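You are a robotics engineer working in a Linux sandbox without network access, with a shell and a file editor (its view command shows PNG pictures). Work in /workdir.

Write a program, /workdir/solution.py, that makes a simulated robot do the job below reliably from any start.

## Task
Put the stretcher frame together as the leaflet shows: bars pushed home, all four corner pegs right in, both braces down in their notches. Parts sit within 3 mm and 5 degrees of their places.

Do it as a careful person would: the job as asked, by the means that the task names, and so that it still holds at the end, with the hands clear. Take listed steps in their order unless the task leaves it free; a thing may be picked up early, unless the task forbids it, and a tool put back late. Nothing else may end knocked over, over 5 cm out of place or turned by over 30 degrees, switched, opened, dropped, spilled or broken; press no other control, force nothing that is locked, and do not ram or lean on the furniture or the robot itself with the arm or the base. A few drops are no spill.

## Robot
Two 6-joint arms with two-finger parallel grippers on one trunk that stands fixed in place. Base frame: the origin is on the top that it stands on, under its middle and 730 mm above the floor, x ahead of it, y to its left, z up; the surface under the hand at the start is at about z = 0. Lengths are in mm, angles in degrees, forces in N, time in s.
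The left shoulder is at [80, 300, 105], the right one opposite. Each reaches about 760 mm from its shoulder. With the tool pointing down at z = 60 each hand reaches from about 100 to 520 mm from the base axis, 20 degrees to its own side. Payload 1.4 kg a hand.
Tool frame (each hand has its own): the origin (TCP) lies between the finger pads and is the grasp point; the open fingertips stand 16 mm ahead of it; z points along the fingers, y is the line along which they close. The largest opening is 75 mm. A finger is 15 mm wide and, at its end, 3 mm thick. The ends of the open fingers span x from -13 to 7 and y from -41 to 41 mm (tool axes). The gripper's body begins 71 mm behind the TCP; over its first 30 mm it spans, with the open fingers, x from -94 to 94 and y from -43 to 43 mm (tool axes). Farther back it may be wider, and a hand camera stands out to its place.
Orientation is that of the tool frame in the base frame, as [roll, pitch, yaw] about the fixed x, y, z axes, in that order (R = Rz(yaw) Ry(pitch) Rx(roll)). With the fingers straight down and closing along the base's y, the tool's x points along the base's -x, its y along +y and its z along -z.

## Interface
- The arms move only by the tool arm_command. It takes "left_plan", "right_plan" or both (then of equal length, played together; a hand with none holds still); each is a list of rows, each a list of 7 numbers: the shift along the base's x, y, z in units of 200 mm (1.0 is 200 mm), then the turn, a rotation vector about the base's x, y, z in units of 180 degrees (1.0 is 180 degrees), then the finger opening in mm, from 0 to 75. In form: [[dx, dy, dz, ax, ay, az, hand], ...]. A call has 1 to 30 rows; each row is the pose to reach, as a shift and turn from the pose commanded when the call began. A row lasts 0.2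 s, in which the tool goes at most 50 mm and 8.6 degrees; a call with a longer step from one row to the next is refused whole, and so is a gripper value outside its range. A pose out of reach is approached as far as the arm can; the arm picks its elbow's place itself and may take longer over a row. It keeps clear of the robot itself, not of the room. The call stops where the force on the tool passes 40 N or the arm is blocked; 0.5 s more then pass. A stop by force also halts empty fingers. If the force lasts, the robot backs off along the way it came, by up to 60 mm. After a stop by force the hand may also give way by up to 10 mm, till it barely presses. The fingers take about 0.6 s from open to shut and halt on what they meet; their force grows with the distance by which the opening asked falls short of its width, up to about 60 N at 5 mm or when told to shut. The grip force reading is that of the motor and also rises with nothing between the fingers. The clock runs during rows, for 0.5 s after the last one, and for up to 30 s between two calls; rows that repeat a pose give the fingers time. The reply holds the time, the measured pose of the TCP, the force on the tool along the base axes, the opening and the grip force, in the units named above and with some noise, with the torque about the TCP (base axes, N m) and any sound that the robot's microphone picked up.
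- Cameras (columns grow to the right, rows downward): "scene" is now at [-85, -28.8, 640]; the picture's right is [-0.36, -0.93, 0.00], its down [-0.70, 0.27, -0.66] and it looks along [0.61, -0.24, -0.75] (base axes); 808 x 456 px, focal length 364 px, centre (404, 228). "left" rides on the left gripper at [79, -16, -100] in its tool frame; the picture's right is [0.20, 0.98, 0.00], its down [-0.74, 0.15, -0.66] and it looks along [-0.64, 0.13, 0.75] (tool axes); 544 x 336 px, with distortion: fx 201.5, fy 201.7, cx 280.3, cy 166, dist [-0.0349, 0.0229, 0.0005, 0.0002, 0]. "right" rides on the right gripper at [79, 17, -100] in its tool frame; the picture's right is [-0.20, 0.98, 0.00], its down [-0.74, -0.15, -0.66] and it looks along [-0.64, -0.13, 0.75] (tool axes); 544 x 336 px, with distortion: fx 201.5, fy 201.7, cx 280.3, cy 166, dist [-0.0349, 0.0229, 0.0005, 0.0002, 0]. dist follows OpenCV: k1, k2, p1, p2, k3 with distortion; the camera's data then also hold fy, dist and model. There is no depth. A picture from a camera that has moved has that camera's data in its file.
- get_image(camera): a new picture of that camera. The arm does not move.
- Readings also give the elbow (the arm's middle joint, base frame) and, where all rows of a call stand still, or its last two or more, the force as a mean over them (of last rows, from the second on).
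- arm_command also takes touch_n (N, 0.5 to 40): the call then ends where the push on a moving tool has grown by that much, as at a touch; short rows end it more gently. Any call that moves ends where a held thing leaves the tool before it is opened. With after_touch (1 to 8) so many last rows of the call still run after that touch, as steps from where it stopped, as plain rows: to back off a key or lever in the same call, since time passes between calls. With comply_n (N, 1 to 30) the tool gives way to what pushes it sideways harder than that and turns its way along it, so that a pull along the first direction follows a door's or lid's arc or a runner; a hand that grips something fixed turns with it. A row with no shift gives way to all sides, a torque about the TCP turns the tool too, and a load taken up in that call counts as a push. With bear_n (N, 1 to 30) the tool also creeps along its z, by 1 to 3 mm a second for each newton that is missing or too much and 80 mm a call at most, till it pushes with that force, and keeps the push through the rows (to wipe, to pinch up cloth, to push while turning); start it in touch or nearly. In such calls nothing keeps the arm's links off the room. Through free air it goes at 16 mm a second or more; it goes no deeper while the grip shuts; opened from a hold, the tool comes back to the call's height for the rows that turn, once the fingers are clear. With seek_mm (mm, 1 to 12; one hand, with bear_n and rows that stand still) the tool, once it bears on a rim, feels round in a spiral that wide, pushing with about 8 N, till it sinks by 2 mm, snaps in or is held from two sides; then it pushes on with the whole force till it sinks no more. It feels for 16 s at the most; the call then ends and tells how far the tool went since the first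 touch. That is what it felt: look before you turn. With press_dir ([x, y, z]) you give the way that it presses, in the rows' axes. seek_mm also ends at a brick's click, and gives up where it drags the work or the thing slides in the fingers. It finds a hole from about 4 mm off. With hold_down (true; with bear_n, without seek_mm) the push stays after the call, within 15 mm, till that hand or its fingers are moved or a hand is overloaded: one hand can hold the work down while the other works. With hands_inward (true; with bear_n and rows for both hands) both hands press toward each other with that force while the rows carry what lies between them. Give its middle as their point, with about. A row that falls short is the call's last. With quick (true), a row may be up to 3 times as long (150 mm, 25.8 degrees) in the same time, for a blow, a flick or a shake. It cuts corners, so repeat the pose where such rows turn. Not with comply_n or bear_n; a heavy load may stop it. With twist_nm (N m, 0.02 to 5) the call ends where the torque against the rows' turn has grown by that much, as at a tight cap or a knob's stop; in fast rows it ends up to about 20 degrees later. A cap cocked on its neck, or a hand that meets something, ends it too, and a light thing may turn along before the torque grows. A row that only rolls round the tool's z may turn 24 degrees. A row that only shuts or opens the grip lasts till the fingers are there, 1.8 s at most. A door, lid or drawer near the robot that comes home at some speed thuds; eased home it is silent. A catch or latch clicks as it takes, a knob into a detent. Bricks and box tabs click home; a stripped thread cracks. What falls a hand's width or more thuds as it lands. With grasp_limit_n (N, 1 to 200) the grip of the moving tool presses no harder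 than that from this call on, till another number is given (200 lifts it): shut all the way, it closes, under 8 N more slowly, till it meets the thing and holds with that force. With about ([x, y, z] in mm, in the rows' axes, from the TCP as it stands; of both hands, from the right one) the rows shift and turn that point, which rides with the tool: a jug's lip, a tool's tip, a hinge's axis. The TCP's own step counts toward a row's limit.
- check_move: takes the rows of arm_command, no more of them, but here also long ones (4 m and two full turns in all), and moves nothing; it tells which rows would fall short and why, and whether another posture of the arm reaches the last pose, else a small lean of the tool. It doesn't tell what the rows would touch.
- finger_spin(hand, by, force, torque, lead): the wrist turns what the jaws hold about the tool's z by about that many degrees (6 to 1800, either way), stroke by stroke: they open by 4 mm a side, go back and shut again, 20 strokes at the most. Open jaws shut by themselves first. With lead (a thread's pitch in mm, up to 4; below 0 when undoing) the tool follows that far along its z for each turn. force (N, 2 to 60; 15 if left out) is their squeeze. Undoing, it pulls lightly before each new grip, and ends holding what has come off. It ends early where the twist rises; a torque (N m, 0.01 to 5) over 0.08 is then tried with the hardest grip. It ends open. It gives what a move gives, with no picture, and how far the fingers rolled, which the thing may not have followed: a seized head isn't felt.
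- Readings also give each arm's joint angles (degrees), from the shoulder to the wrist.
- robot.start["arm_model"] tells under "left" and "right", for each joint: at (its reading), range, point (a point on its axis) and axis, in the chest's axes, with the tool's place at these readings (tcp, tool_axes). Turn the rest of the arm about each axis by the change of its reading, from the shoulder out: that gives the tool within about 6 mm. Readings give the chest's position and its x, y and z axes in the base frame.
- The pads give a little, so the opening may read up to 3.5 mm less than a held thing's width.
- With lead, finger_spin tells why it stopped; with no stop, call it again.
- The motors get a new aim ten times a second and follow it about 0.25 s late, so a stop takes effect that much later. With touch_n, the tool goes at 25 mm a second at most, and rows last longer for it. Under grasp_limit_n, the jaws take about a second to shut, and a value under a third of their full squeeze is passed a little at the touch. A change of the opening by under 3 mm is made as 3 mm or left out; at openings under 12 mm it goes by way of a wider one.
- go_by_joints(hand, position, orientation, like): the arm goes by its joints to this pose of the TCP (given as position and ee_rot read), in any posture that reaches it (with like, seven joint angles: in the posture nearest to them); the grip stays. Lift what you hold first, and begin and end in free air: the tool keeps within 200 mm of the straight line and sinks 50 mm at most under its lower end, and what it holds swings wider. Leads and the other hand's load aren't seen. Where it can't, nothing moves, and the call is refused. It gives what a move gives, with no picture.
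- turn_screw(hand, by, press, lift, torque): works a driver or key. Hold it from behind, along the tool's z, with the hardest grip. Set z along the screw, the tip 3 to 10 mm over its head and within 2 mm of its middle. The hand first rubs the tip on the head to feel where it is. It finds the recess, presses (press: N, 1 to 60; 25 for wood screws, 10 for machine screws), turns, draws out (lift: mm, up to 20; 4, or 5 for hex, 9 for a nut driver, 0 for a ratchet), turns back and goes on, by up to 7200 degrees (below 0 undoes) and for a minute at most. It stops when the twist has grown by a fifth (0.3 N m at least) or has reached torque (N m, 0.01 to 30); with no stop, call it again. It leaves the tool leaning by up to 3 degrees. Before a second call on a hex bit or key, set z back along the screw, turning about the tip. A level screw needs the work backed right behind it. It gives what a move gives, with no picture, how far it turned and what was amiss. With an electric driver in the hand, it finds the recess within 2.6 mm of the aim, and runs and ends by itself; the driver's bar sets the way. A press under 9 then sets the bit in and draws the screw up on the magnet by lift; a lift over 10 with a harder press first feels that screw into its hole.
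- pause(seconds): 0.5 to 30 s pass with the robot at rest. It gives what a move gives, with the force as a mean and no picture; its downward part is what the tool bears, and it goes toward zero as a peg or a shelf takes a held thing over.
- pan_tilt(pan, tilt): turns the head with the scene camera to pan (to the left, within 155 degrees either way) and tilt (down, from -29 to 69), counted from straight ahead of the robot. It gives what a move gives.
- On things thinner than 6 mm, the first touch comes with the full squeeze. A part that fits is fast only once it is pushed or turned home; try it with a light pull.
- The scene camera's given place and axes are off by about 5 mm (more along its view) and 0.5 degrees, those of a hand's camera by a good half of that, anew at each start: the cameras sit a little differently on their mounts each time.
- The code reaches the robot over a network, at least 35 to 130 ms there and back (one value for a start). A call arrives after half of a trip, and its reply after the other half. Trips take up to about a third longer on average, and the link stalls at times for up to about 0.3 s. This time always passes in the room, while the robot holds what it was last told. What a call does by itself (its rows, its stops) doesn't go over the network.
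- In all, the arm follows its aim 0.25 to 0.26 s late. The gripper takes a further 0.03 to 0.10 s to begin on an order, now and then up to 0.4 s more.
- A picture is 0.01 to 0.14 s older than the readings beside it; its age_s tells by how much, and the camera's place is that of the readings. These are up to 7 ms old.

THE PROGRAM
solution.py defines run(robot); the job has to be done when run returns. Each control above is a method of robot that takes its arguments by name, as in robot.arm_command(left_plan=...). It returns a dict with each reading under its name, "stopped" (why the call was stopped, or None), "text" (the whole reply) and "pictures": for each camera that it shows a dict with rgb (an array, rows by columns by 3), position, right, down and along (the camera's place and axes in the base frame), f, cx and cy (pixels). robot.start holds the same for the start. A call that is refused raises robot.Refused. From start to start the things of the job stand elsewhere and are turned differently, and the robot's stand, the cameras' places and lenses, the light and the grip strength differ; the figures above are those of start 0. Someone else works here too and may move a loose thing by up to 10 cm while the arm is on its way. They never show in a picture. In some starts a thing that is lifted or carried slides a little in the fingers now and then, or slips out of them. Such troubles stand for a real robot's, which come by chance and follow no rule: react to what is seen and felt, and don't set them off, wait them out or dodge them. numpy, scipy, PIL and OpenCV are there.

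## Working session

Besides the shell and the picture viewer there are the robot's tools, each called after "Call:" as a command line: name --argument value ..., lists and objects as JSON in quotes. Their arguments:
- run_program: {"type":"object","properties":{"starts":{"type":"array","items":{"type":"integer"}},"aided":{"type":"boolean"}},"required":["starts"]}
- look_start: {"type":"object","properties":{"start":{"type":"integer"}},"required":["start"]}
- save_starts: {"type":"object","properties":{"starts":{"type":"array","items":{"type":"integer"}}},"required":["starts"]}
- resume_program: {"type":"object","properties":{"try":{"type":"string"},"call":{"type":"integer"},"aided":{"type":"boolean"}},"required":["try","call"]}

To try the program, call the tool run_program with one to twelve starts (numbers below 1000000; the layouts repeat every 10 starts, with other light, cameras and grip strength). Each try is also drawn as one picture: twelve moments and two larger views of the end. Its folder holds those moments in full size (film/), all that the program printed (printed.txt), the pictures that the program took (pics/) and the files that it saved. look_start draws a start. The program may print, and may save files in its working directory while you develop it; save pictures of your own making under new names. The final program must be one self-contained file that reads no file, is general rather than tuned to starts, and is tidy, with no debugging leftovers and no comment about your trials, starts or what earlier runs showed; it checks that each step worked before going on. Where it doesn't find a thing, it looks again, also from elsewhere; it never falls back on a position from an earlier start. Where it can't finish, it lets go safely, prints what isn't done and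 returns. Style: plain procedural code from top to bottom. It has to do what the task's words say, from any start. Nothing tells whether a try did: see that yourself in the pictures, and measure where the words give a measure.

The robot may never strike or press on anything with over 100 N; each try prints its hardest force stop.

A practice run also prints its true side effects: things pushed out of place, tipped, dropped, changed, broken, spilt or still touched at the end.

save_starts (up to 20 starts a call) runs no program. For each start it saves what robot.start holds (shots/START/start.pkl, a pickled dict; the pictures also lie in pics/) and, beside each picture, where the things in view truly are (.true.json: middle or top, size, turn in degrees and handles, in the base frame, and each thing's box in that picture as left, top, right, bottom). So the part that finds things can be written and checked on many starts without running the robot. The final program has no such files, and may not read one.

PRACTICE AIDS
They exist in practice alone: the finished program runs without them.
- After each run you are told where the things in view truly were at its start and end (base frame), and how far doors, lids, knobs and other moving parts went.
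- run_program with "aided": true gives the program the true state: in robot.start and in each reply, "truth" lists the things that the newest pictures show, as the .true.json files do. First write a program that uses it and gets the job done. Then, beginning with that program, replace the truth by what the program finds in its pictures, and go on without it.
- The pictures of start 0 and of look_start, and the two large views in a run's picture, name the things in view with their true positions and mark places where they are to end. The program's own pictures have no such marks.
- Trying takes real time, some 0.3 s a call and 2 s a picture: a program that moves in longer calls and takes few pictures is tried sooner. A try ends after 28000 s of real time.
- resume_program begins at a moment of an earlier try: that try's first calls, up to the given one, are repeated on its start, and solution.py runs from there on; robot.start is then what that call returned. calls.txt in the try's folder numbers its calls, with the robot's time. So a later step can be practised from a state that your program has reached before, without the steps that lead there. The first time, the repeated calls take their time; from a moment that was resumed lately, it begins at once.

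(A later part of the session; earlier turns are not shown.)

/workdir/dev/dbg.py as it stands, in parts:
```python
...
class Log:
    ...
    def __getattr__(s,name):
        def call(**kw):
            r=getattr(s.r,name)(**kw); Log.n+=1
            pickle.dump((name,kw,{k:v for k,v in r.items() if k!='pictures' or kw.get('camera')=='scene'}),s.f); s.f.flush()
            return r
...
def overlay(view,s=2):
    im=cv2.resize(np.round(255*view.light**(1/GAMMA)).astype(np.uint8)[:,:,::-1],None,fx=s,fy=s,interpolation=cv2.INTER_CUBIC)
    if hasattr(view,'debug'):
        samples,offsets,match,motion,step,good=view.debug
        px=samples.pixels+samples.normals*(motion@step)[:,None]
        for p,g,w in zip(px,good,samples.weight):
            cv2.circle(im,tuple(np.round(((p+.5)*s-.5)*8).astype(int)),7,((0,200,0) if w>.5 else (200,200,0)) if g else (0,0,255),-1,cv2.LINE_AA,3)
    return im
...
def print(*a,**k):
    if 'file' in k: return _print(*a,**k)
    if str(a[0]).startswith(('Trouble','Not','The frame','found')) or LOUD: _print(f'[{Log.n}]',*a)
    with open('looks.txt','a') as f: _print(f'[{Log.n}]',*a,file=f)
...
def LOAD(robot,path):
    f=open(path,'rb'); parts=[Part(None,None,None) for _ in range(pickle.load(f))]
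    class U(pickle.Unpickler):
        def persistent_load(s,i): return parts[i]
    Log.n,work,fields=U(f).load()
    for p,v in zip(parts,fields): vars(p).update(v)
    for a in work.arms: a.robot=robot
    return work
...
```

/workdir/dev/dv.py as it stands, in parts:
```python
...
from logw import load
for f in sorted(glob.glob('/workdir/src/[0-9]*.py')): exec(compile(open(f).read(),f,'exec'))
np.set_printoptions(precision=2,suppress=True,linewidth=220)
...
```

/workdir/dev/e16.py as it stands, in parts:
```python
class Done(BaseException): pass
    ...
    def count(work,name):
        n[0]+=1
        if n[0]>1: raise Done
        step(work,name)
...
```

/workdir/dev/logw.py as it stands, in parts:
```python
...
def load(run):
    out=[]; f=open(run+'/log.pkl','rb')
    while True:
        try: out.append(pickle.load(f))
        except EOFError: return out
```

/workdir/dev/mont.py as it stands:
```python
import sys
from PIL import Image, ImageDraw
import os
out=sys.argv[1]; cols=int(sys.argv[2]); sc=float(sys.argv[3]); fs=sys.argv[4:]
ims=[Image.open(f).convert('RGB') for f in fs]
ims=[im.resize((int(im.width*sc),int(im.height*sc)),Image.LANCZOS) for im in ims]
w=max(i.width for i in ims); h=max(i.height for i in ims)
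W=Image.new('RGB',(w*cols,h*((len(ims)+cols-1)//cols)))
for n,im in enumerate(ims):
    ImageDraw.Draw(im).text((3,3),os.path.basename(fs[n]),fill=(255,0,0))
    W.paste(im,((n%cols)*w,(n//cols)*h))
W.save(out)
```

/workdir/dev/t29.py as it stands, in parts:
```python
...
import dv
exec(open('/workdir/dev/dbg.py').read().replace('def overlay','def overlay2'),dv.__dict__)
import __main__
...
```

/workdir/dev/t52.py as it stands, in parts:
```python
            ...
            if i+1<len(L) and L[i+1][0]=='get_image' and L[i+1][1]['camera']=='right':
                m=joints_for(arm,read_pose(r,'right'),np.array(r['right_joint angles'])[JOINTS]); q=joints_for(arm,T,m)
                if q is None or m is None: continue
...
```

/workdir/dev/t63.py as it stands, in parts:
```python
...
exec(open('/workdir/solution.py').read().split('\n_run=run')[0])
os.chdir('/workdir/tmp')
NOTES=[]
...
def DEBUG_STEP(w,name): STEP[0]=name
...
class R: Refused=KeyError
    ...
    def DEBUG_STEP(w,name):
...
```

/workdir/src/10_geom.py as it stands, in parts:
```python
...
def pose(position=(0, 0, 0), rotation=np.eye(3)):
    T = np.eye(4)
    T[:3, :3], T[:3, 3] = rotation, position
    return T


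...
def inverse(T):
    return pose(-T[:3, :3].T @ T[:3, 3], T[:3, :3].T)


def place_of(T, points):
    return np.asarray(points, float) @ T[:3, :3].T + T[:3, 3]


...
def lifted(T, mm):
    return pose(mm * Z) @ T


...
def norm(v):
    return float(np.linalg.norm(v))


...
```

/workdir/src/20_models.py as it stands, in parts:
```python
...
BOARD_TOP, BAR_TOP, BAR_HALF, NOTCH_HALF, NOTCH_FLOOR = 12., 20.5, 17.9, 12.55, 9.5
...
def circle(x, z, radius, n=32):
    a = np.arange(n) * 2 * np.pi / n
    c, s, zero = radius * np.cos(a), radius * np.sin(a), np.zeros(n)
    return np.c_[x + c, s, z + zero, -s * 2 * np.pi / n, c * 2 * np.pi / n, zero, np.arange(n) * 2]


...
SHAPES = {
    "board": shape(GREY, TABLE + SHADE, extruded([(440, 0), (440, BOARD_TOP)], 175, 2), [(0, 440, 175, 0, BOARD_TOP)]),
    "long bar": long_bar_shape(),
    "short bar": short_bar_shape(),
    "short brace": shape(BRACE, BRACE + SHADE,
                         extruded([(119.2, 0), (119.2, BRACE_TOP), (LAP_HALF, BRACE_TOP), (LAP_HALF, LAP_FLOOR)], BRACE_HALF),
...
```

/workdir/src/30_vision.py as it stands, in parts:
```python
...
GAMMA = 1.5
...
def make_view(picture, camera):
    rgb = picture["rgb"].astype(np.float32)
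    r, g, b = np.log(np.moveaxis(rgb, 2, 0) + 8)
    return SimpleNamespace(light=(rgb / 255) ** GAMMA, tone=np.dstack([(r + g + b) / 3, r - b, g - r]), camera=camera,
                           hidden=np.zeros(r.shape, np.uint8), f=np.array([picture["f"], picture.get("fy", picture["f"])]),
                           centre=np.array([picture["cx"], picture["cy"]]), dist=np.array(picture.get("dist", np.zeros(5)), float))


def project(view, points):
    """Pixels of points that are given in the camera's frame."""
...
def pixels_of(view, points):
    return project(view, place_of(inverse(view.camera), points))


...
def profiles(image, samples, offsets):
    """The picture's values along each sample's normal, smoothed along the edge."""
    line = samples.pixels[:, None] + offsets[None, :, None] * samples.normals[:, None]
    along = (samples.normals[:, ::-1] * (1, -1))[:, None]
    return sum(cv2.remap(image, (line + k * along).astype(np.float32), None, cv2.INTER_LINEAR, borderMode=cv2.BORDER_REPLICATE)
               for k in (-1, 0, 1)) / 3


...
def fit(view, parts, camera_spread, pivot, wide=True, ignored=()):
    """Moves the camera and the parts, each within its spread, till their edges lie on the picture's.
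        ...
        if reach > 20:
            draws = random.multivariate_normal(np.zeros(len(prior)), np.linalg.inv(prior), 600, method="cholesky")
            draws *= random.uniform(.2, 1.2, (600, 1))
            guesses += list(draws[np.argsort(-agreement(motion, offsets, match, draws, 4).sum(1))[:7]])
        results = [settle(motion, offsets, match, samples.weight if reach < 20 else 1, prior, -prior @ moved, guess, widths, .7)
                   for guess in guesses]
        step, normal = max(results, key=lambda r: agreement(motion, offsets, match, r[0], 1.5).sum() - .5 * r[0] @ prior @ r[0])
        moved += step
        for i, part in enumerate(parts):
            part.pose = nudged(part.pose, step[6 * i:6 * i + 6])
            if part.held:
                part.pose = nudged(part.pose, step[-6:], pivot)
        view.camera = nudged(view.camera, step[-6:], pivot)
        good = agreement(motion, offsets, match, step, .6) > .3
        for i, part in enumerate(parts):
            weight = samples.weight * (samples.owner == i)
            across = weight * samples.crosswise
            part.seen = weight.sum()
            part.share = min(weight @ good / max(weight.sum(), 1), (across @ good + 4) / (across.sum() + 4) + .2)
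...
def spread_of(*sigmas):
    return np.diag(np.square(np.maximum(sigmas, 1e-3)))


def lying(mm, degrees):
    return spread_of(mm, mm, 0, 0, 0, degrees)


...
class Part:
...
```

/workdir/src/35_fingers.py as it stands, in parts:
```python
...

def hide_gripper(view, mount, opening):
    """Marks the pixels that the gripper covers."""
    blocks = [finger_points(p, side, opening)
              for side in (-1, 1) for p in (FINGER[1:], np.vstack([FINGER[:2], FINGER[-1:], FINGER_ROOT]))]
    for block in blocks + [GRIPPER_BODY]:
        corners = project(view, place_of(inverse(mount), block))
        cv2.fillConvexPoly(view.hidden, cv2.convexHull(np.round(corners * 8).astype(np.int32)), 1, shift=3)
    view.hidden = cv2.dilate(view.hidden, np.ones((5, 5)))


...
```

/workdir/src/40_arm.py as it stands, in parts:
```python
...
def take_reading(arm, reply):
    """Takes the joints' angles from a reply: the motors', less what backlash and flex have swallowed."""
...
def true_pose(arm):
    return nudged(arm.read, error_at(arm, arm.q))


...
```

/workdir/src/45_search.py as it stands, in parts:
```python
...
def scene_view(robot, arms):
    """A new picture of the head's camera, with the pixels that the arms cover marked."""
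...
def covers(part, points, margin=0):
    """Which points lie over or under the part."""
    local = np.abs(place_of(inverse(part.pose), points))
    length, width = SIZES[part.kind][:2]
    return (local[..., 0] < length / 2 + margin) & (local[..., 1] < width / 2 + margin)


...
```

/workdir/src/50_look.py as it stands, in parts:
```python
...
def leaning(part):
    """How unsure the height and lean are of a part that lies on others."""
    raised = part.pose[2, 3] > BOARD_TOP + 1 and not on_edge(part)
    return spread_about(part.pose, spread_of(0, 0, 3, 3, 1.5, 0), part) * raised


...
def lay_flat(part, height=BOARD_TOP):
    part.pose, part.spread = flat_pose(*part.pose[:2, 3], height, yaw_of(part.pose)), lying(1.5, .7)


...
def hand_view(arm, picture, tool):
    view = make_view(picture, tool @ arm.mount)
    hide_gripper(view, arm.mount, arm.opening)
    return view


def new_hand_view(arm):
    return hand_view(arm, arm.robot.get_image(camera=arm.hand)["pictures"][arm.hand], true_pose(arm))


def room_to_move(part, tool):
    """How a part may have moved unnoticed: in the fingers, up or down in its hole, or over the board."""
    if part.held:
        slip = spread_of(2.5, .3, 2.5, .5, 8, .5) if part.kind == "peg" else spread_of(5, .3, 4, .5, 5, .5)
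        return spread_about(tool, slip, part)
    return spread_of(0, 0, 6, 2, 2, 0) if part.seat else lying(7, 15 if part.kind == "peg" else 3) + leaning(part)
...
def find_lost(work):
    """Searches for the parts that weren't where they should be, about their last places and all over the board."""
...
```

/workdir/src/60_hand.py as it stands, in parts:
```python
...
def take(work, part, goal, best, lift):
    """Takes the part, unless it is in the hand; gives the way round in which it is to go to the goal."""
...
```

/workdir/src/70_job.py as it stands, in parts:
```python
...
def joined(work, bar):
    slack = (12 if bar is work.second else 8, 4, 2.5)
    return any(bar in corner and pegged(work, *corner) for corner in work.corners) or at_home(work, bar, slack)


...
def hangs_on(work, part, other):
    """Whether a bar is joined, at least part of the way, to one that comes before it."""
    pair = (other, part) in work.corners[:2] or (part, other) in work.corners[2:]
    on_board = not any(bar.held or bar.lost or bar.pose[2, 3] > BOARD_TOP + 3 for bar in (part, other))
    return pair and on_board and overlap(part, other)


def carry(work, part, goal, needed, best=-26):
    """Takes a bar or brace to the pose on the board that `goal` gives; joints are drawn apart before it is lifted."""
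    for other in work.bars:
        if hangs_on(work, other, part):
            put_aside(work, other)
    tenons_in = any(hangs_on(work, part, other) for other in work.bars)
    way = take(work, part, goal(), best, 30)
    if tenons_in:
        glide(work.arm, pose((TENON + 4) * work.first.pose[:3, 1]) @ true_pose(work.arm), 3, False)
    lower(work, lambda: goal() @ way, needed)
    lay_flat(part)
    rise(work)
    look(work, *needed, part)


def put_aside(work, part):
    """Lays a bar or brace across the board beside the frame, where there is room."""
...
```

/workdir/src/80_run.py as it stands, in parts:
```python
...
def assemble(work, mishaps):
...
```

```bash
cd /workdir; cat > dev/t70.py <<'E'
import sys, json, glob
sys.argv=sys.argv
exec(''.join(open(f).read() for f in sorted(glob.glob('/workdir/src/[0-9]*.py'))+['/workdir/dev/dbg.py']))
os.chdir('/workdir/tmp'); LOUD=True; Log.n=0
from PIL import Image
log=[]
with open('/workdir/runs/061_start200/log.pkl','rb') as f:
    while True:
        try: log.append(pickle.load(f))
        except EOFError: break
work=LOAD(None,'/workdir/runs/061_start200/ck_186.pkl')
print([ (i,log[i][0],log[i][1].get('camera')) for i in range(178,188)])
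def pic(n):
    d=json.load(open(f'/workdir/runs/060_start200/pics/{n}_scene.json')); d['rgb']=np.array(Image.open(f'/workdir/runs/060_start200/pics/{n}_scene.png').convert('RGB')); return d
calls=[i for i in range(178,187) if log[i][1].get('camera')=='scene']
qs=sorted([log[i-1][2] for i in calls],key=lambda r:-r['right_joint angles'][0])
class R:
    def get_image(s,camera): return {'pictures':{'scene':s.p}}
r=R()
def survey(work,attempt):
    views=[]
    for n,reply in zip((247,249,251),qs):
        r.p=pic(n); take_reading(work.arm,reply); views.append(scene_view(r,work.arms))
    known=[p for p in work.parts if not p.lost and not p.held]
    for view in views: fit(view,[replace(p) for p in known],spread_of(5,5,6,.5,.5,.5),view.camera[:3,3])
    return views,known
rise=lambda w:None
for dx,dy in ((0,0),(1,0),(0,1),(-1,-1),(2,1)):
    work=LOAD(None,'/workdir/runs/061_start200/ck_186.pkl')
    s=work.sides[0]; s.lost=True; s.pose=pose((dx,dy,0))@s.pose
    find_lost(work); print(joined(work,s),hangs_on(work,s,work.first))
E
python3 dev/t70.py 2>&1 | tail -20
```

```text
[186] [(178, 'get_image', 'right'), (179, 'go_by_joints', None), (180, 'pan_tilt', None), (181, 'arm_command', None), (182, 'get_image', 'scene'), (183, 'arm_command', None), (184, 'get_image', 'scene'), (185, 'arm_command', None), (186, 'get_image', 'scene'), (187, 'get_image', 'right')]
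[186] found S0 [ 359.7 -173.9    0.3] -> [ 359.2 -173.4    0.5] 12.0 [ 26.6 -23.6  -6.4  32.4  31.9  26.9  26.   -9.2 -17.3  34.   28.7  46.8]
[186] True True
[186] found S0 [ 360.7 -173.9    0.3] -> [ 358.9 -172.8    0.1] 14.7 [ 25.8 -22.9  -7.4  31.5  44.8  27.7  25.6  -9.3 -20.3  33.   28.2  43.8]
[186] False True
[186] found S0 [ 359.7 -172.9    0.3] -> [ 358.9 -173.3    0.4] 14.9 [ 26.5 -13.2  -8.4  32.8  47.6  26.9  26.6  -9.2 -17.3  33.6  27.9  49. ]
[186] False True
[186] found S0 [ 358.7 -174.9    0.3] -> [ 358.7 -173.4    0.5] 15.0 [ 26.  -21.6  -8.4  31.3  33.   26.2  25.6  -8.2 -23.2  34.9  28.8  46. ]
[186] False False
[186] found S0 [ 361.7 -172.9    0.3] -> [ 358.5 -173.     0.3] 15.2 [ 25.8 -24.6  -8.4  31.6  32.5  29.1  26.6 -10.3 -19.7  34.6  28.2  42.6]
[186] False False
```

```bash
cd /workdir; cat > dev/t71.py <<'E'
import sys, json, glob
exec(''.join(open(f).read() for f in sorted(glob.glob('/workdir/src/[0-9]*.py'))+['/workdir/dev/dbg.py']))
print=_print
def records(run):
    with open(f'/workdir/runs/{run}/looks.pkl','rb') as f:
        while True:
            try: yield pickle.load(f)
            except EOFError: return
rows=[]
for run in sys.argv[1:]:
    last=None
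    for n,picture,camera,parts,mount,opening,d,sp in records(run):
        if n==last: continue
        last=n
        picture={**picture,'rgb':cv2.imdecode(picture['rgb'],1)}
        names=[p.pop('name') for p in parts]; parts=[Part(**p) for p in parts]
        view=make_view(picture,camera); hide_gripper(view,mount,opening)
        fit(view,parts,spread_of(.3,.3,.3,.05,.05,.05),camera[:3,3],False)
        samples,offsets,match,motion,step,good=view.debug
        rgb=255*profiles(view.light,samples,np.array([-2.5,2.5]))**(1/GAMMA)
        rows.append(np.c_[np.full(len(good),n),good,samples.weight,rgb.min(1)])
        if run.startswith('061') and n in (178,187):
            for i,nm in enumerate(names):
                m=(samples.owner==i)&(samples.weight>.5)
                if m.sum()>15:
                    print(n,nm,m.sum(),'bad',(m&~good).sum(),'darker side of bad:',np.percentile(rgb.min(1)[m&~good],[10,50,90],axis=0).round().tolist() if (m&~good).any() else '')
    a=np.vstack(rows); rows=[]; a=a[a[:,2]>.5]
    print(run,[f'{lo}:{m.sum()}/{a[m,1].mean() if m.any() else 0:.2f}' for lo,hi in ((0,200),(200,220),(220,230),(230,240),(240,245),(245,250),(250,256)) for m in [(a[:,3]>=lo)&(a[:,3]<hi)]])
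E
time python3 dev/t71.py 061_start200 059_start160 059_start161 059_start177 059_start188 2>&1 | tail -30
```

```text
178 bd 18 bad 2 darker side of bad: [[250.0, 222.0, 154.0], [252.0, 225.0, 159.0], [253.0, 227.0, 164.0]]
178 B 120 bad 40 darker side of bad: [[54.0, 41.0, 28.0], [225.0, 211.0, 193.0], [254.0, 246.0, 231.0]]
178 S0 48 bad 36 darker side of bad: [[205.0, 191.0, 178.0], [212.0, 196.0, 183.0], [223.0, 208.0, 195.0]]
178 A 116 bad 1 darker side of bad: [[254.0, 249.0, 198.0], [254.0, 249.0, 198.0], [254.0, 249.0, 198.0]]
178 sb 19 bad 8 darker side of bad: [[254.0, 243.0, 188.0], [254.0, 245.0, 196.0], [255.0, 246.0, 210.0]]
178 S1 41 bad 10 darker side of bad: [[234.0, 229.0, 184.0], [253.0, 249.0, 206.0], [254.0, 250.0, 211.0]]
187 bd 56 bad 0 darker side of bad: 
187 B 97 bad 25 darker side of bad: [[220.0, 203.0, 184.0], [234.0, 218.0, 197.0], [238.0, 224.0, 206.0]]
187 sb 34 bad 4 darker side of bad: [[54.0, 42.0, 22.0], [59.0, 45.0, 26.0], [68.0, 47.0, 28.0]]
187 S1 114 bad 66 darker side of bad: [[166.0, 153.0, 140.0], [187.0, 174.0, 161.0], [198.0, 184.0, 170.0]]
061_start200 ['0:73898/0.96', '200:6963/0.86', '220:3293/0.73', '230:3567/0.69', '240:1642/0.62', '245:1634/0.56', '250:2211/0.43']
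059_start160 ['0:92999/0.97', '200:1/1.00', '220:0/0.00', '230:0/0.00', '240:0/0.00', '245:0/0.00', '250:0/0.00']
059_start161 ['0:88294/0.97', '200:3802/0.87', '220:183/0.78', '230:6/0.83', '240:0/0.00', '245:0/0.00', '250:0/0.00']
059_start177 ['0:95899/0.97', '200:54/0.96', '220:6/1.00', '230:0/0.00', '240:0/0.00', '245:0/0.00', '250:2/1.00']
059_start188 ['0:110699/0.97', '200:313/0.96', '220:7/1.00', '230:1/0.00', '240:0/0.00', '245:0/0.00', '250:0/0.00']
real	1m11.604s
user	2m21.634s
sys	0m0.292s
```

```bash
cd /workdir; sed -i 's/rows.append(np.c_\[np.full(len(good),n),good,samples.weight,rgb.min(1)\])/rows.append(np.c_[np.full(len(good),n),good,samples.weight,rgb.max(1)])/; s/np.percentile(rgb.min(1)/np.percentile(rgb.max(1)/; s/darker side/brighter side/' dev/t71.py; python3 dev/t71.py 061_start200 059_start161 059_start188 2>&1 | tail -30
```

```text
178 bd 18 bad 2 brighter side of bad: [[255.0, 242.0, 229.0], [255.0, 244.0, 231.0], [255.0, 246.0, 233.0]]
178 B 120 bad 40 brighter side of bad: [[55.0, 43.0, 33.0], [255.0, 254.0, 201.0], [255.0, 255.0, 239.0]]
178 S0 48 bad 36 brighter side of bad: [[254.0, 252.0, 194.0], [255.0, 253.0, 201.0], [255.0, 254.0, 208.0]]
178 A 116 bad 1 brighter side of bad: [[255.0, 253.0, 227.0], [255.0, 253.0, 227.0], [255.0, 253.0, 227.0]]
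178 sb 19 bad 8 brighter side of bad: [[255.0, 249.0, 230.0], [255.0, 250.0, 231.0], [255.0, 254.0, 234.0]]
178 S1 41 bad 10 brighter side of bad: [[241.0, 237.0, 210.0], [254.0, 253.0, 235.0], [255.0, 254.0, 237.0]]
187 bd 56 bad 0 brighter side of bad: 
187 B 97 bad 25 brighter side of bad: [[253.0, 253.0, 203.0], [255.0, 254.0, 209.0], [255.0, 255.0, 213.0]]
187 sb 34 bad 4 brighter side of bad: [[63.0, 49.0, 48.0], [65.0, 54.0, 52.0], [74.0, 66.0, 62.0]]
187 S1 114 bad 66 brighter side of bad: [[254.0, 254.0, 209.0], [255.0, 255.0, 224.0], [255.0, 255.0, 234.0]]
061_start200 ['0:28529/0.93', '200:6143/0.97', '220:2833/0.96', '230:3143/0.96', '240:1865/0.97', '245:3635/0.97', '250:47060/0.87']
059_start161 ['0:40135/0.94', '200:10609/0.98', '220:6653/0.99', '230:7865/0.99', '240:4632/0.99', '245:5195/0.99', '250:17196/0.96']
059_start188 ['0:65631/0.96', '200:15861/0.99', '220:8247/1.00', '230:7896/0.99', '240:3320/1.00', '245:2937/0.99', '250:7128/0.99']
```

```bash
cd /workdir; python3 - <<'E'
def sub(f,a,b):
    s=open(f).read(); assert s.count(a)==1,(f,a,s.count(a)); open(f,'w').write(s.replace(a,b))
sub('src/30_vision.py','''        for i, part in enumerate(parts):
            weight = samples.weight * (samples.owner == i)
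''','''        glare = profiles(view.light, samples, np.array([-2.5, 2.5]))[..., 1].max(1) > .95  # it may wash an edge out
        for i, part in enumerate(parts):
            weight = samples.weight * (samples.owner == i) * np.where(glare & ~good, .15, 1)
''')
sub('src/50_look.py','''def new_hand_view(arm):
    return hand_view(arm, arm.robot.get_image(camera=arm.hand)["pictures"][arm.hand], true_pose(arm))
''','''def new_hand_view(arm):
    """A new picture of the hand's camera, with the pixels that the gripper and its load cover marked."""
    view = hand_view(arm, arm.robot.get_image(camera=arm.hand)["pictures"][arm.hand], true_pose(arm))
    if arm.load:
        pixels = pixels_of(view, place_of(true_pose(arm) @ arm.in_hand, SHAPES[arm.load.kind].edges[:, :3]))
        for pixel in pixels[(np.abs(pixels) < 1000).all(1)]:
            cv2.circle(view.hidden, pixel.astype(int).tolist(), 12, 1, -1)
    return view
''')
E
sed -n '/^def survey/,/^def tally/p;/^def find_lost/,$p' src/50_look.py
```

```text
def survey(work, attempt):
    """Pictures of the head's camera with the arm to one side and then to the other, so that one shows what the other hides.

    Later attempts turn the head, put the arm elsewhere and use the hand's camera too.
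    Gives the pictures and the parts whose places are known."""
    arm, views = work.arm, []
    if attempt:
        x, y, _ = work.board.pose[:3, 3]
        arm.robot.pan_tilt(pan=float(np.degrees(np.arctan2(y, x + 85)) + 12 * (-1) ** attempt), tilt=50.)
    for bearing in sorted([(-42, 42), (-42, 0, 42), (-55, -15, 30), (-30, 15, 55)][attempt % 4], reverse=bool(arm.q[0] > 0)):
        glide(arm, post(work, bearing), 30)
        views.append(scene_view(arm.robot, work.arms))
        if arm.learned and not arm.load:
            views.append(new_hand_view(arm))
    known = [part for part in work.parts if not part.lost and not part.held]
    for view in views:
        fit(view, [replace(part) for part in known], spread_of(5, 5, 6, .5, .5, .5), view.camera[:3, 3])
    return views, known


def tally(views, known, parts, wide=False):
def find_lost(work):
    """Searches for the parts that weren't where they should be, about their last places and all over the board."""
    lost = lambda: [part for part in work.parts if part.lost and part.kind != "peg"]
    for attempt in range(1, 5):
        if not lost():
            return
        rise(work)
        views, known = survey(work, attempt)
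        sightings = search(views, known, [part.kind for part in lost()])
        for kind, last in [(part.kind, part.pose) for part in lost()]:
            places = [last] + [T for k, T in sightings if k == kind]
            guesses = [guess for where in places for guess in ways_to_lie(kind, where, known)]
            for guess in guesses:
                tally(views, known, [guess], True)
            scores = [tally(views, known, [guess])[0] for guess in guesses]
            if max(scores) > 10:
                found = guesses[np.argmax(scores)]
                if found.pose[2, 3] < BOARD_TOP + 2.5:
                    lay_flat(found)
                alike = [part for part in lost() if part.kind == kind]
                part = min(alike, key=lambda part: norm(part.pose[:3, 3] - found.pose[:3, 3]))
                part.false_alarms += norm(off_from(found, part.pose)[:3, 3]) < 3
                DEBUG_NOTE("found", NAME(work, part), xyy(part.pose), "->", xyy(found.pose), found.pose[2, 3].round(1), np.array(scores))
                part.pose, part.spread, part.lost = found.pose, lying(2.5, .8) + leaning(found), False
                known.append(part)
    if lost():
        raise Trouble(f"the {lost()[0].kind} is nowhere to be seen")
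```

```bash
cd /workdir; python3 - <<'E'
def sub(f,a,b):
    s=open(f).read(); assert s.count(a)==1,(f,a,s.count(a)); open(f,'w').write(s.replace(a,b))
sub('src/50_look.py','''        pixels = pixels_of(view, place_of(true_pose(arm) @ arm.in_hand, SHAPES[arm.load.kind].edges[:, :3]))
        for pixel in pixels[(np.abs(pixels) < 1000).all(1)]:
            cv2.circle(view.hidden, pixel.astype(int).tolist(), 12, 1, -1)
    return view
''','''        points = place_of(inverse(arm.mount) @ arm.in_hand, SHAPES[arm.load.kind].edges[:, :3])
        hide(view, points[points[:, 2] > 20], 15)
    return view
''')
sub('src/35_fingers.py','''def hide_gripper(view, mount, opening):
    """Marks the pixels that the gripper covers."""
''','''def hide(view, points, spread):
    """Marks the pixels within and about the outline of points that are given in the camera's frame."""
    mask, corners = np.zeros_like(view.hidden), np.round(project(view, points) * 8).astype(np.int32)
    cv2.fillConvexPoly(mask, cv2.convexHull(corners), 1, shift=3)
    view.hidden |= cv2.dilate(mask, np.ones((spread, spread)))


def hide_gripper(view, mount, opening):
'''.replace('spread','brush'))
sub('src/35_fingers.py','''        corners = project(view, place_of(inverse(mount), block))
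        cv2.fillConvexPoly(view.hidden, cv2.convexHull(np.round(corners * 8).astype(np.int32)), 1, shift=3)
    view.hidden = cv2.dilate(view.hidden, np.ones((5, 5)))
''','''        hide(view, place_of(inverse(mount), block), 5)
''')
sub('src/50_look.py','''        if arm.learned and not arm.load:
''','''        if arm.learned:
''')
sub('src/50_look.py','''        rise(work)
        views, known = survey(work, attempt)
''','''        if attempt > 1 and work.arm.load in work.bars + work.braces:
            put_aside(work, work.arm.load)
        rise(work)
        views, known = survey(work, attempt)
''')
sub('src/50_look.py','''                if found.pose[2, 3] < BOARD_TOP + 2.5:
                    lay_flat(found)
                alike = [part for part in lost() if part.kind == kind]
                part = min(alike, key=lambda part: norm(part.pose[:3, 3] - found.pose[:3, 3]))
                part.false_alarms''','''                alike = [part for part in lost() if part.kind == kind]
                part = min(alike, key=lambda part: norm(part.pose[:3, 3] - found.pose[:3, 3]))
                lay_here = part.pose[2, 3] < BOARD_TOP + 1 and norm(part.pose[:3, 3] - found.pose[:3, 3]) < 7
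                if lay_here or found.pose[2, 3] < BOARD_TOP + 2.5:
                    lay_flat(found)
                part.false_alarms''')
sub('src/70_job.py','''    on_board = not any(bar.held or bar.lost or bar.pose[2, 3] > BOARD_TOP + 3 for bar in (part, other))
''','''    on_board = not any(bar.lost or bar.pose[2, 3] > BOARD_TOP + 4 for bar in (part, other))
''')
sub('src/70_job.py','''        if hangs_on(work, other, part):
            put_aside(work, other)
    tenons_in = any(hangs_on(work, part, other) for other in work.bars)
    way = take(work, part, goal(), best, 30)
    if tenons_in:
''','''        if not part.held and hangs_on(work, other, part):
            put_aside(work, other)
    way = take(work, part, goal(), best, 30)
    if any(hangs_on(work, part, other) for other in work.bars):
''')
E
sed -n 1,32p src/35_fingers.py; sed -n '/^def hangs_on/,/^def put_aside/p' src/70_job.py; python3 dev/t70.py 2>&1 | tail -10
```

```text
# ---------------------------------------------------------------- the fingers in their own camera's picture
# Points of a finger: x and z of the tool frame, y outward from its pad.

FINGER = np.array([(6.6, 24.6, -52), (7.2, 7.3, -11.7), (6.6, 2.8, 15.7), (6.6, .1, 15.7), (-5.5, -.35, 14.3), (-59.2, 2.8, -45)])
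FINGER_ROOT = np.array([(7, 26, -52), (7, 24, -71), (7, 2, -71), (-59, 2, -71), (-59, 24, -71)])
GRIPPER_BODY = np.array([(x, y, z) for x, z in ((6, -63), (6, -110), (-60, -66), (-60, -110)) for y in (-45, 45)], float)


def finger_points(points, side, opening):
    return (points + (0, opening / 2, 0)) * (1, side, 1)


def hide(view, points, brush):
    """Marks the pixels within and about the outline of points that are given in the camera's frame."""
    mask, corners = np.zeros_like(view.hidden), np.round(project(view, points) * 8).astype(np.int32)
    cv2.fillConvexPoly(mask, cv2.convexHull(corners), 1, shift=3)
    view.hidden |= cv2.dilate(mask, np.ones((brush, brush)))


def hide_gripper(view, mount, opening):
    blocks = [finger_points(p, side, opening)
              for side in (-1, 1) for p in (FINGER[1:], np.vstack([FINGER[:2], FINGER[-1:], FINGER_ROOT]))]
    for block in blocks + [GRIPPER_BODY]:
        hide(view, place_of(inverse(mount), block), 5)


def finger_samples(view, opening):
    """Points of the fingers' outline, where the picture should go from dark to light."""
    back, rows, inner = inverse(view.camera), [], []
    for side in (-1, 1):
def hangs_on(work, part, other):
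    """Whether a bar is joined, at least part of the way, to one that comes before it."""
    pair = (other, part) in work.corners[:2] or (part, other) in work.corners[2:]
    on_board = not any(bar.lost or bar.pose[2, 3] > BOARD_TOP + 4 for bar in (part, other))
    return pair and on_board and overlap(part, other)


def carry(work, part, goal, needed, best=-26):
    """Takes a bar or brace to the pose on the board that `goal` gives; joints are drawn apart before it is lifted."""
    for other in work.bars:
        if not part.held and hangs_on(work, other, part):
            put_aside(work, other)
    way = take(work, part, goal(), best, 30)
    if any(hangs_on(work, part, other) for other in work.bars):
        glide(work.arm, pose((TENON + 4) * work.first.pose[:3, 1]) @ true_pose(work.arm), 3, False)
    lower(work, lambda: goal() @ way, needed)
    lay_flat(part)
    rise(work)
    look(work, *needed, part)


def put_aside(work, part):
[186] found S0 [ 359.7 -173.9    0.3] -> [ 359.2 -173.4    0.5] 12.0 [ 26.6 -23.6  -6.4  32.4  31.9  26.9  26.   -9.2 -17.3  34.   28.7  46.8]
[186] True True
[186] found S0 [ 360.7 -173.9    0.3] -> [ 358.9 -172.8    0.1] 12.0 [ 25.8 -22.9  -7.4  31.5  44.8  27.7  25.6  -9.3 -20.3  33.   28.2  43.8]
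[186] True True
[186] found S0 [ 359.7 -172.9    0.3] -> [ 358.9 -173.3    0.4] 12.0 [ 26.5 -13.2  -8.4  32.8  47.6  26.9  26.6  -9.2 -17.3  33.6  27.9  49. ]
[186] True True
[186] found S0 [ 358.7 -174.9    0.3] -> [ 358.7 -173.4    0.5] 12.0 [ 26.  -21.6  -8.4  31.3  33.   26.2  25.6  -8.2 -23.2  34.9  28.8  46. ]
[186] True True
[186] found S0 [ 361.7 -172.9    0.3] -> [ 358.5 -173.     0.3] 12.0 [ 25.8 -24.6  -8.4  31.6  32.5  29.1  26.6 -10.3 -19.7  34.6  28.2  42.6]
[186] True True
```

```bash
cd /workdir; python3 - <<'E'
def sub(f,a,b):
    s=open(f).read(); assert s.count(a)==1,(f,a,s.count(a)); open(f,'w').write(s.replace(a,b))
sub('src/50_look.py','norm(part.pose[:3, 3] - found.pose[:3, 3]) < 7','norm(part.pose[:3, 3] - found.pose[:3, 3]) < 5')
sub('src/35_fingers.py','''def hide_gripper(view, mount, opening):
''','''def hide_gripper(view, mount, opening):
    """Marks the pixels that the gripper covers."""
''')
E
cat > dev/e18.py <<'E'

class Done(BaseException): pass
LOUD=True
def run(robot):
    robot=Log(robot); work=LOAD(robot,'__CK__')
    make=new_hand_view
    def shown(arm):
        view=make(arm); im=overlay(view,1); im[view.hidden>0]//=3; cv2.imwrite(f'mask_{Log.n}.png',im); return view
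    globals()['new_hand_view']=shown
    s=work.sides[0]; s.lost=True; s.false_alarms=0
    find_lost(work)
    # a jointed bar that is taken to lie 5 mm high
    s.pose=lifted(s.pose,5); s.spread=lying(2.5,.8)+leaning(s)
    step=DEBUG_STEP
    def count(work,name):
        if 'peg' in name: raise Done
        print('STEP',name); step(work,name)
    globals()['DEBUG_STEP']=count
    try: assemble(work,3)
    except Done: pass
E
./mkr e18 061_start200 186
```

```text
(no output)
```

Call:
resume_program --try "061_start200" --call 186

```text
start 200: the program ran to its end; ended at 459 s after 121 calls; force stops 0; side effects: none; picture: runs/062_start200/film.png
truly, at the start (base frame, mm): long stretcher bar middle [250.0, -305.0, 23.0], turned 90.0 degrees; long stretcher bar middle [375.0, -680.0, 23.0], turned -179.0 degrees; short stretcher bar middle [385.0, -530.0, 23.0], turned 88.0 degrees; short stretcher bar middle [365.0, -80.0, 23.0], turned 92.0 degrees; short cross brace middle [375.0, -605.0, 18.0], turned 180.0 degrees; long cross brace middle [375.0, -5.0, 18.0], turned 180.0 degrees; corner peg middle [460.0, 80.0, 32.0], turned 90.0 degrees; corner peg middle [410.0, 80.0, 32.0], turned 90.0 degrees; corner peg middle [360.0, 80.0, 32.0], turned 90.0 degrees; corner peg middle [310.0, 80.0, 32.0], turned 90.0 degrees; leaflet middle [17.0, -629.0, 133.0], turned 89.0 degrees; peg holder middle [385.0, 80.0, 24.0], turned 90.0 degrees; work board middle [375.0, -305.0, 6.0], turned 90.0 degrees
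truly, at the end (base frame, mm): long stretcher bar middle [250.0, -305.0, 23.0], turned 90.0 degrees; long stretcher bar middle [455.0, -305.0, 23.0], turned 90.0 degrees; short stretcher bar middle [351.0, -439.0, 23.0], turned 90.0 degrees; short stretcher bar middle [352.0, -173.0, 23.0], turned 90.0 degrees; short cross brace middle [375.0, -605.0, 18.0], turned 180.0 degrees; long cross brace middle [375.0, -5.0, 18.0], turned 180.0 degrees; corner peg middle [460.0, 80.0, 32.0], turned 90.0 degrees; corner peg middle [410.0, 80.0, 32.0], turned 90.0 degrees; corner peg middle [360.0, 80.0, 32.0], turned 90.0 degrees; corner peg middle [310.0, 80.0, 32.0], turned 90.0 degrees; work board middle [375.0, -305.0, 6.0], turned 90.0 degrees; peg holder middle [385.0, 80.0, 24.0], turned 90.0 degrees
[196] found S0 [ 359.7 -173.9    0.3] -> [ 359.7 -173.6    0.5] 12.0 [ 94.7 -54.6 -72.1  95.6  94.9  93.   97.  -59.8 -89.1  93.5  92.   95.8]
[196] STEP a short bar isn't home
[235] STEP the second long bar isn't home
[235] second [-220.4  -78.9  -90. ] wide [-86.  353.2]
[286] second [-0.9 42.3  0.2] wide [0.6 2.5]
[307] frame A [ 257.6 -305.9  -89.8] S0 [-0.43, 0.18, 0.31] S1 [-0.19, -2.18, 0.26] B [-0.69, 1.27, 0.33]
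[307] second [-0.7  1.3  0.3] wide [0.  2.4]
```

```bash
cd /workdir; ls runs/062_start200/mask*; python3 dev/mont.py tmp/m62.png 3 0.9 runs/062_start200/mask*.png; sed -n '/STEP a short/,/STEP the second/p' runs/062_start200/looks.txt | cut -c1-150
```

```text
runs/062_start200/mask_190.png
runs/062_start200/mask_193.png
runs/062_start200/mask_196.png
[196] STEP a short bar isn't home
[196] STEP a short bar isn't home
  [197] look [-0.9  1.6  2.  -0.1 -0.2  0.1] bd:77/1.0 B:95/0.9 S0:86/0.8 lb:91/1.0 h:19/0.8 p3:18/1.0
  [199] look [-0.7 -0.3  0.5 -0.1  0.2  0. ] bd:31/1.0 B:103/0.9 S0:125/0.9 A:30/1.0 lb:131/1.0 S1:54/0.8 h:59/1.0 p0:22/1.0 p1:26/1.0 p2:29/1.0
  [205] look [-0.1  0.3  0.4  0.1  0.1  0. ] B:106/1.0 S0:143/0.9 A:24/1.0 lb:142/1.0 S1:45/1.0 h:83/1.0 p0:16/1.0 p1:33/1.0 p2:25/1.0
  [212] look [-0.   0.   0.3 -0.1  0.2  0. ] B:111/1.0 S0:133/0.9 A:30/1.0 lb:150/1.0 S1:35/0.9 h:63/1.0 p0:15/1.0 p1:35/1.0
  [218] look [ 0.   0.5 -0.1  0.   0.2 -0. ] B:110/1.0 S0:137/0.9 A:28/1.0 lb:151/1.0 S1:37/0.9 h:63/1.0 p0:15/1.0 p1:35/1.0
  [224] look [ 0.4 -0.3  0.3 -0.1  0.  -0. ] B:110/1.0 S0:136/0.9 A:27/1.0 lb:151/1.0 S1:37/0.9 h:61/1.0 p0:15/1.0 p1:35/1.0
  [230] look [ 0.2  0.1 -0.1 -0.1  0.  -0. ] B:109/1.0 S0:139/0.9 A:30/1.0 lb:151/1.0 S1:38/0.9 h:62/1.0 p0:14/1.0 p1:35/1.0
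  [235] look [-0.2 -0.2  0.   0.   0.   0. ] B:130/1.0 S0:121/0.9 A:28/1.0 lb:128/0.9 S1:52/0.9 h:62/1.0 p0:18/1.0 p1:31/1.0 p2:35/1.0
[235] STEP the second long bar isn't home
```

View /workdir/tmp/m62.png

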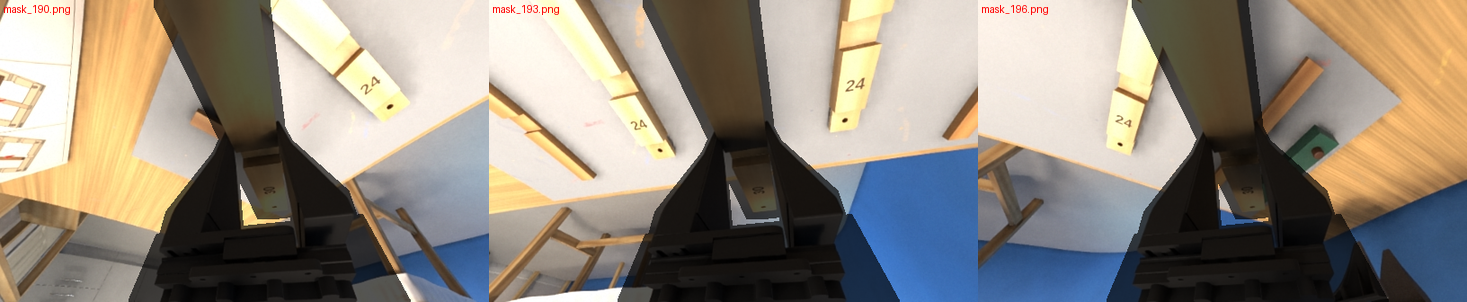

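Call:
save_starts --starts '[220,221,222,223,224,225,226,227,228,229,230,231,232,233,234,235,236,237,238,239]'

```text
shots/220: start.pkl, pics/000_scene.true.json, pics/000_right.true.json, pics/000_left.true.json
shots/221: start.pkl, pics/000_scene.true.json, pics/000_right.true.json, pics/000_left.true.json
shots/222: start.pkl, pics/000_scene.true.json, pics/000_right.true.json, pics/000_left.true.json
shots/223: start.pkl, pics/000_scene.true.json, pics/000_right.true.json, pics/000_left.true.json
shots/224: start.pkl, pics/000_scene.true.json, pics/000_right.true.json, pics/000_left.true.json
shots/225: start.pkl, pics/000_scene.true.json, pics/000_right.true.json, pics/000_left.true.json
shots/226: start.pkl, pics/000_scene.true.json, pics/000_right.true.json, pics/000_left.true.json
shots/227: start.pkl, pics/000_scene.true.json, pics/000_right.true.json, pics/000_left.true.json
shots/228: start.pkl, pics/000_scene.true.json, pics/000_right.true.json, pics/000_left.true.json
shots/229: start.pkl, pics/000_scene.true.json, pics/000_right.true.json, pics/000_left.true.json
shots/230: start.pkl, pics/000_scene.true.json, pics/000_right.true.json, pics/000_left.true.json
shots/231: start.pkl, pics/000_scene.true.json, pics/000_right.true.json, pics/000_left.true.json
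shots/232: start.pkl, pics/000_scene.true.json, pics/000_right.true.json, pics/000_left.true.json
shots/233: start.pkl, pics/000_scene.true.json, pics/000_right.true.json, pics/000_left.true.json
shots/234: start.pkl, pics/000_scene.true.json, pics/000_right.true.json, pics/000_left.true.json
shots/235: start.pkl, pics/000_scene.true.json, pics/000_right.true.json, pics/000_left.true.json
shots/236: start.pkl, pics/000_scene.true.json, pics/000_right.true.json, pics/000_left.true.json
shots/237: start.pkl, pics/000_scene.true.json, pics/000_right.true.json, pics/000_left.true.json
shots/238: start.pkl, pics/000_scene.true.json, pics/000_right.true.json, pics/000_left.true.json
shots/239: start.pkl, pics/000_scene.true.json, pics/000_right.true.json, pics/000_left.true.json
```

Call:
save_starts --starts '[240,241,242,243,244,245,246,247,248,249,250,251,252,253,254,255,256,257,258,259]'

```text
shots/240: start.pkl, pics/000_scene.true.json, pics/000_right.true.json, pics/000_left.true.json
shots/241: start.pkl, pics/000_scene.true.json, pics/000_right.true.json, pics/000_left.true.json
shots/242: start.pkl, pics/000_scene.true.json, pics/000_right.true.json, pics/000_left.true.json
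shots/243: start.pkl, pics/000_scene.true.json, pics/000_right.true.json, pics/000_left.true.json
shots/244: start.pkl, pics/000_scene.true.json, pics/000_right.true.json, pics/000_left.true.json
shots/245: start.pkl, pics/000_scene.true.json, pics/000_right.true.json, pics/000_left.true.json
shots/246: start.pkl, pics/000_scene.true.json, pics/000_right.true.json, pics/000_left.true.json
shots/247: start.pkl, pics/000_scene.true.json, pics/000_right.true.json, pics/000_left.true.json
shots/248: start.pkl, pics/000_scene.true.json, pics/000_right.true.json, pics/000_left.true.json
shots/249: start.pkl, pics/000_scene.true.json, pics/000_right.true.json, pics/000_left.true.json
shots/250: start.pkl, pics/000_scene.true.json, pics/000_right.true.json, pics/000_left.true.json
shots/251: start.pkl, pics/000_scene.true.json, pics/000_right.true.json, pics/000_left.true.json
shots/252: start.pkl, pics/000_scene.true.json, pics/000_right.true.json, pics/000_left.true.json
shots/253: start.pkl, pics/000_scene.true.json, pics/000_right.true.json, pics/000_left.true.json
shots/254: start.pkl, pics/000_scene.true.json, pics/000_right.true.json, pics/000_left.true.json
shots/255: start.pkl, pics/000_scene.true.json, pics/000_right.true.json, pics/000_left.true.json
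shots/256: start.pkl, pics/000_scene.true.json, pics/000_right.true.json, pics/000_left.true.json
shots/257: start.pkl, pics/000_scene.true.json, pics/000_right.true.json, pics/000_left.true.json
shots/258: start.pkl, pics/000_scene.true.json, pics/000_right.true.json, pics/000_left.true.json
shots/259: start.pkl, pics/000_scene.true.json, pics/000_right.true.json, pics/000_left.true.json
```

Call:
save_starts --starts '[260,261,262,263,264,265,266,267,268,269,270,271,272,273,274,275,276,277,278,279]'

```text
shots/260: start.pkl, pics/000_scene.true.json, pics/000_right.true.json, pics/000_left.true.json
shots/261: start.pkl, pics/000_scene.true.json, pics/000_right.true.json, pics/000_left.true.json
shots/262: start.pkl, pics/000_scene.true.json, pics/000_right.true.json, pics/000_left.true.json
shots/263: start.pkl, pics/000_scene.true.json, pics/000_right.true.json, pics/000_left.true.json
shots/264: start.pkl, pics/000_scene.true.json, pics/000_right.true.json, pics/000_left.true.json
shots/265: start.pkl, pics/000_scene.true.json, pics/000_right.true.json, pics/000_left.true.json
shots/266: start.pkl, pics/000_scene.true.json, pics/000_right.true.json, pics/000_left.true.json
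shots/267: start.pkl, pics/000_scene.true.json, pics/000_right.true.json, pics/000_left.true.json
shots/268: start.pkl, pics/000_scene.true.json, pics/000_right.true.json, pics/000_left.true.json
shots/269: start.pkl, pics/000_scene.true.json, pics/000_right.true.json, pics/000_left.true.json
shots/270: start.pkl, pics/000_scene.true.json, pics/000_right.true.json, pics/000_left.true.json
shots/271: start.pkl, pics/000_scene.true.json, pics/000_right.true.json, pics/000_left.true.json
shots/272: start.pkl, pics/000_scene.true.json, pics/000_right.true.json, pics/000_left.true.json
shots/273: start.pkl, pics/000_scene.true.json, pics/000_right.true.json, pics/000_left.true.json
shots/274: start.pkl, pics/000_scene.true.json, pics/000_right.true.json, pics/000_left.true.json
shots/275: start.pkl, pics/000_scene.true.json, pics/000_right.true.json, pics/000_left.true.json
shots/276: start.pkl, pics/000_scene.true.json, pics/000_right.true.json, pics/000_left.true.json
shots/277: start.pkl, pics/000_scene.true.json, pics/000_right.true.json, pics/000_left.true.json
shots/278: start.pkl, pics/000_scene.true.json, pics/000_right.true.json, pics/000_left.true.json
shots/279: start.pkl, pics/000_scene.true.json, pics/000_right.true.json, pics/000_left.true.json
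```

Call:
save_starts --starts '[280,281,282,283,284,285,286,287,288,289,290,291,292,293,294,295,296,297,298,299]'

```text
shots/280: start.pkl, pics/000_scene.true.json, pics/000_right.true.json, pics/000_left.true.json
shots/281: start.pkl, pics/000_scene.true.json, pics/000_right.true.json, pics/000_left.true.json
shots/282: start.pkl, pics/000_scene.true.json, pics/000_right.true.json, pics/000_left.true.json
shots/283: start.pkl, pics/000_scene.true.json, pics/000_right.true.json, pics/000_left.true.json
shots/284: start.pkl, pics/000_scene.true.json, pics/000_right.true.json, pics/000_left.true.json
shots/285: start.pkl, pics/000_scene.true.json, pics/000_right.true.json, pics/000_left.true.json
shots/286: start.pkl, pics/000_scene.true.json, pics/000_right.true.json, pics/000_left.true.json
shots/287: start.pkl, pics/000_scene.true.json, pics/000_right.true.json, pics/000_left.true.json
shots/288: start.pkl, pics/000_scene.true.json, pics/000_right.true.json, pics/000_left.true.json
shots/289: start.pkl, pics/000_scene.true.json, pics/000_right.true.json, pics/000_left.true.json
shots/290: start.pkl, pics/000_scene.true.json, pics/000_right.true.json, pics/000_left.true.json
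shots/291: start.pkl, pics/000_scene.true.json, pics/000_right.true.json, pics/000_left.true.json
shots/292: start.pkl, pics/000_scene.true.json, pics/000_right.true.json, pics/000_left.true.json
shots/293: start.pkl, pics/000_scene.true.json, pics/000_right.true.json, pics/000_left.true.json
shots/294: start.pkl, pics/000_scene.true.json, pics/000_right.true.json, pics/000_left.true.json
shots/295: start.pkl, pics/000_scene.true.json, pics/000_right.true.json, pics/000_left.true.json
shots/296: start.pkl, pics/000_scene.true.json, pics/000_right.true.json, pics/000_left.true.json
shots/297: start.pkl, pics/000_scene.true.json, pics/000_right.true.json, pics/000_left.true.json
shots/298: start.pkl, pics/000_scene.true.json, pics/000_right.true.json, pics/000_left.true.json
shots/299: start.pkl, pics/000_scene.true.json, pics/000_right.true.json, pics/000_left.true.json
```

```bash
cd /workdir; cat > dev/t72.py <<'E'
import pickle,glob,numpy as np,cv2
from PIL import Image
def stats(rgb):
    g=rgb[:200].reshape(-1,3).astype(float)
    gray=cv2.cvtColor(rgb,cv2.COLOR_RGB2GRAY).astype(np.float32)
    return np.percentile(g[:,1],60),(g[:,1]>246).mean()*100,np.log(np.median(g[:,0]+8)/np.median(g[:,2]+8)),np.median(np.abs(cv2.Laplacian(gray,-1)))
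rows=[]
for s in range(220,300):
    st=pickle.load(open(f'shots/{s}/start.pkl','rb'))
    rows.append((s,*stats(st['pictures']['right']['rgb']),*stats(st['pictures']['scene']['rgb'])))
import os
for run in ['061_start200','059_start160','059_start161']:
    f=sorted(glob.glob(f'runs/{run}/pics/*_right.png'))[0]; g=sorted(glob.glob(f'runs/{run}/pics/*_scene.png'))[0]
    print(run,f[-13:],np.round(stats(np.array(Image.open(f).convert('RGB'))),2),np.round(stats(np.array(Image.open(g).convert('RGB'))),2))
a=np.array(rows); np.set_printoptions(precision=2,suppress=True,linewidth=200)
for c,n in ((1,'hand bright'),(2,'hand clip'),(3,'hand warm'),(4,'hand noise'),(5,'scene bright'),(6,'scene clip'),(7,'scene warm')):
    o=a[np.argsort(a[:,c])]; print(n,'low',[(int(r[0]),round(float(r[c]),2)) for r in o[:5]],'high',[(int(r[0]),round(float(r[c]),2)) for r in o[-6:]],'median',np.median(a[:,c]).round(2))
E
python3 dev/t72.py
```

```text
061_start200 000_right.png [188.     0.39   0.53   3.  ] [124.     0.15  -0.16   6.  ]
059_start160 000_right.png [125.     0.     0.44   2.  ] [119.     1.1   -0.38   4.  ]
059_start161 000_right.png [1.91e+02 8.20e-01 8.00e-02 3.00e+00] [ 1.59e+02  3.70e-01 -8.00e-02  6.00e+00]
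hand bright low [(228, 125.0), (248, 125.0), (225, 130.0), (267, 130.0), (278, 131.0)] high [(263, 188.0), (221, 189.0), (290, 190.0), (273, 190.0), (288, 192.0), (272, 209.0)] median 156.5
hand clip low [(220, 0.0), (223, 0.0), (225, 0.0), (224, 0.0), (227, 0.0)] high [(292, 1.33), (288, 1.42), (233, 1.65), (221, 2.6), (273, 3.33), (272, 4.6)] median 0.0
hand warm low [(291, -0.2), (256, -0.16), (226, -0.15), (236, -0.12), (294, -0.09)] high [(250, 0.49), (265, 0.5), (247, 0.51), (257, 0.54), (297, 0.54), (277, 0.55)] median 0.17
hand noise low [(221, 2.0), (222, 2.0), (223, 2.0), (231, 2.0), (233, 2.0)] high [(296, 5.0), (229, 6.0), (252, 6.0), (280, 6.0), (269, 7.0), (235, 7.0)] median 3.0
scene bright low [(258, 99.0), (279, 101.0), (244, 102.0), (283, 104.0), (248, 105.0)] high [(277, 160.0), (281, 162.0), (297, 162.0), (252, 165.0), (289, 167.0), (246, 169.0)] median 128.0
scene clip low [(225, 0.0), (224, 0.0), (228, 0.0), (236, 0.0), (266, 0.0)] high [(221, 4.25), (227, 4.32), (235, 4.82), (246, 5.56), (261, 7.82), (240, 10.57)] median 0.4
scene warm low [(261, -0.43), (298, -0.4), (240, -0.39), (269, -0.38), (285, -0.34)] high [(232, -0.01), (274, 0.01), (265, 0.02), (230, 0.02), (229, 0.03), (252, 0.04)] median -0.15
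```

```bash
cd /workdir; cat >> dev/t72.py <<'E'
for c,n in ((1,'hand'),(5,'scene')):
    r=np.array([x[c]/np.median(a[a[:,0]%10==x[0]%10,c]) for x in a]); o=np.argsort(r)
    print(n,'low',[(int(a[i,0]),round(float(r[i]),2)) for i in o[:5]],'high',[(int(a[i,0]),round(float(r[i]),2)) for i in o[-10:]])
print('200:',188/np.median(a[a[:,0]%10==0,1]))
E
python3 dev/t72.py | tail -3; cp -r src bak/src_062; ./mk e4
```

```text
hand low [(228, 0.79), (248, 0.79), (243, 0.8), (278, 0.83), (244, 0.85)] high [(230, 1.16), (298, 1.16), (289, 1.17), (254, 1.18), (226, 1.19), (235, 1.2), (288, 1.22), (290, 1.22), (272, 1.24), (221, 1.25)]
scene low [(244, 0.78), (283, 0.79), (279, 0.8), (258, 0.83), (262, 0.84)] high [(275, 1.14), (284, 1.18), (235, 1.2), (233, 1.21), (288, 1.26), (252, 1.26), (277, 1.27), (297, 1.29), (246, 1.29), (289, 1.33)]
200: 1.205128205128205
```

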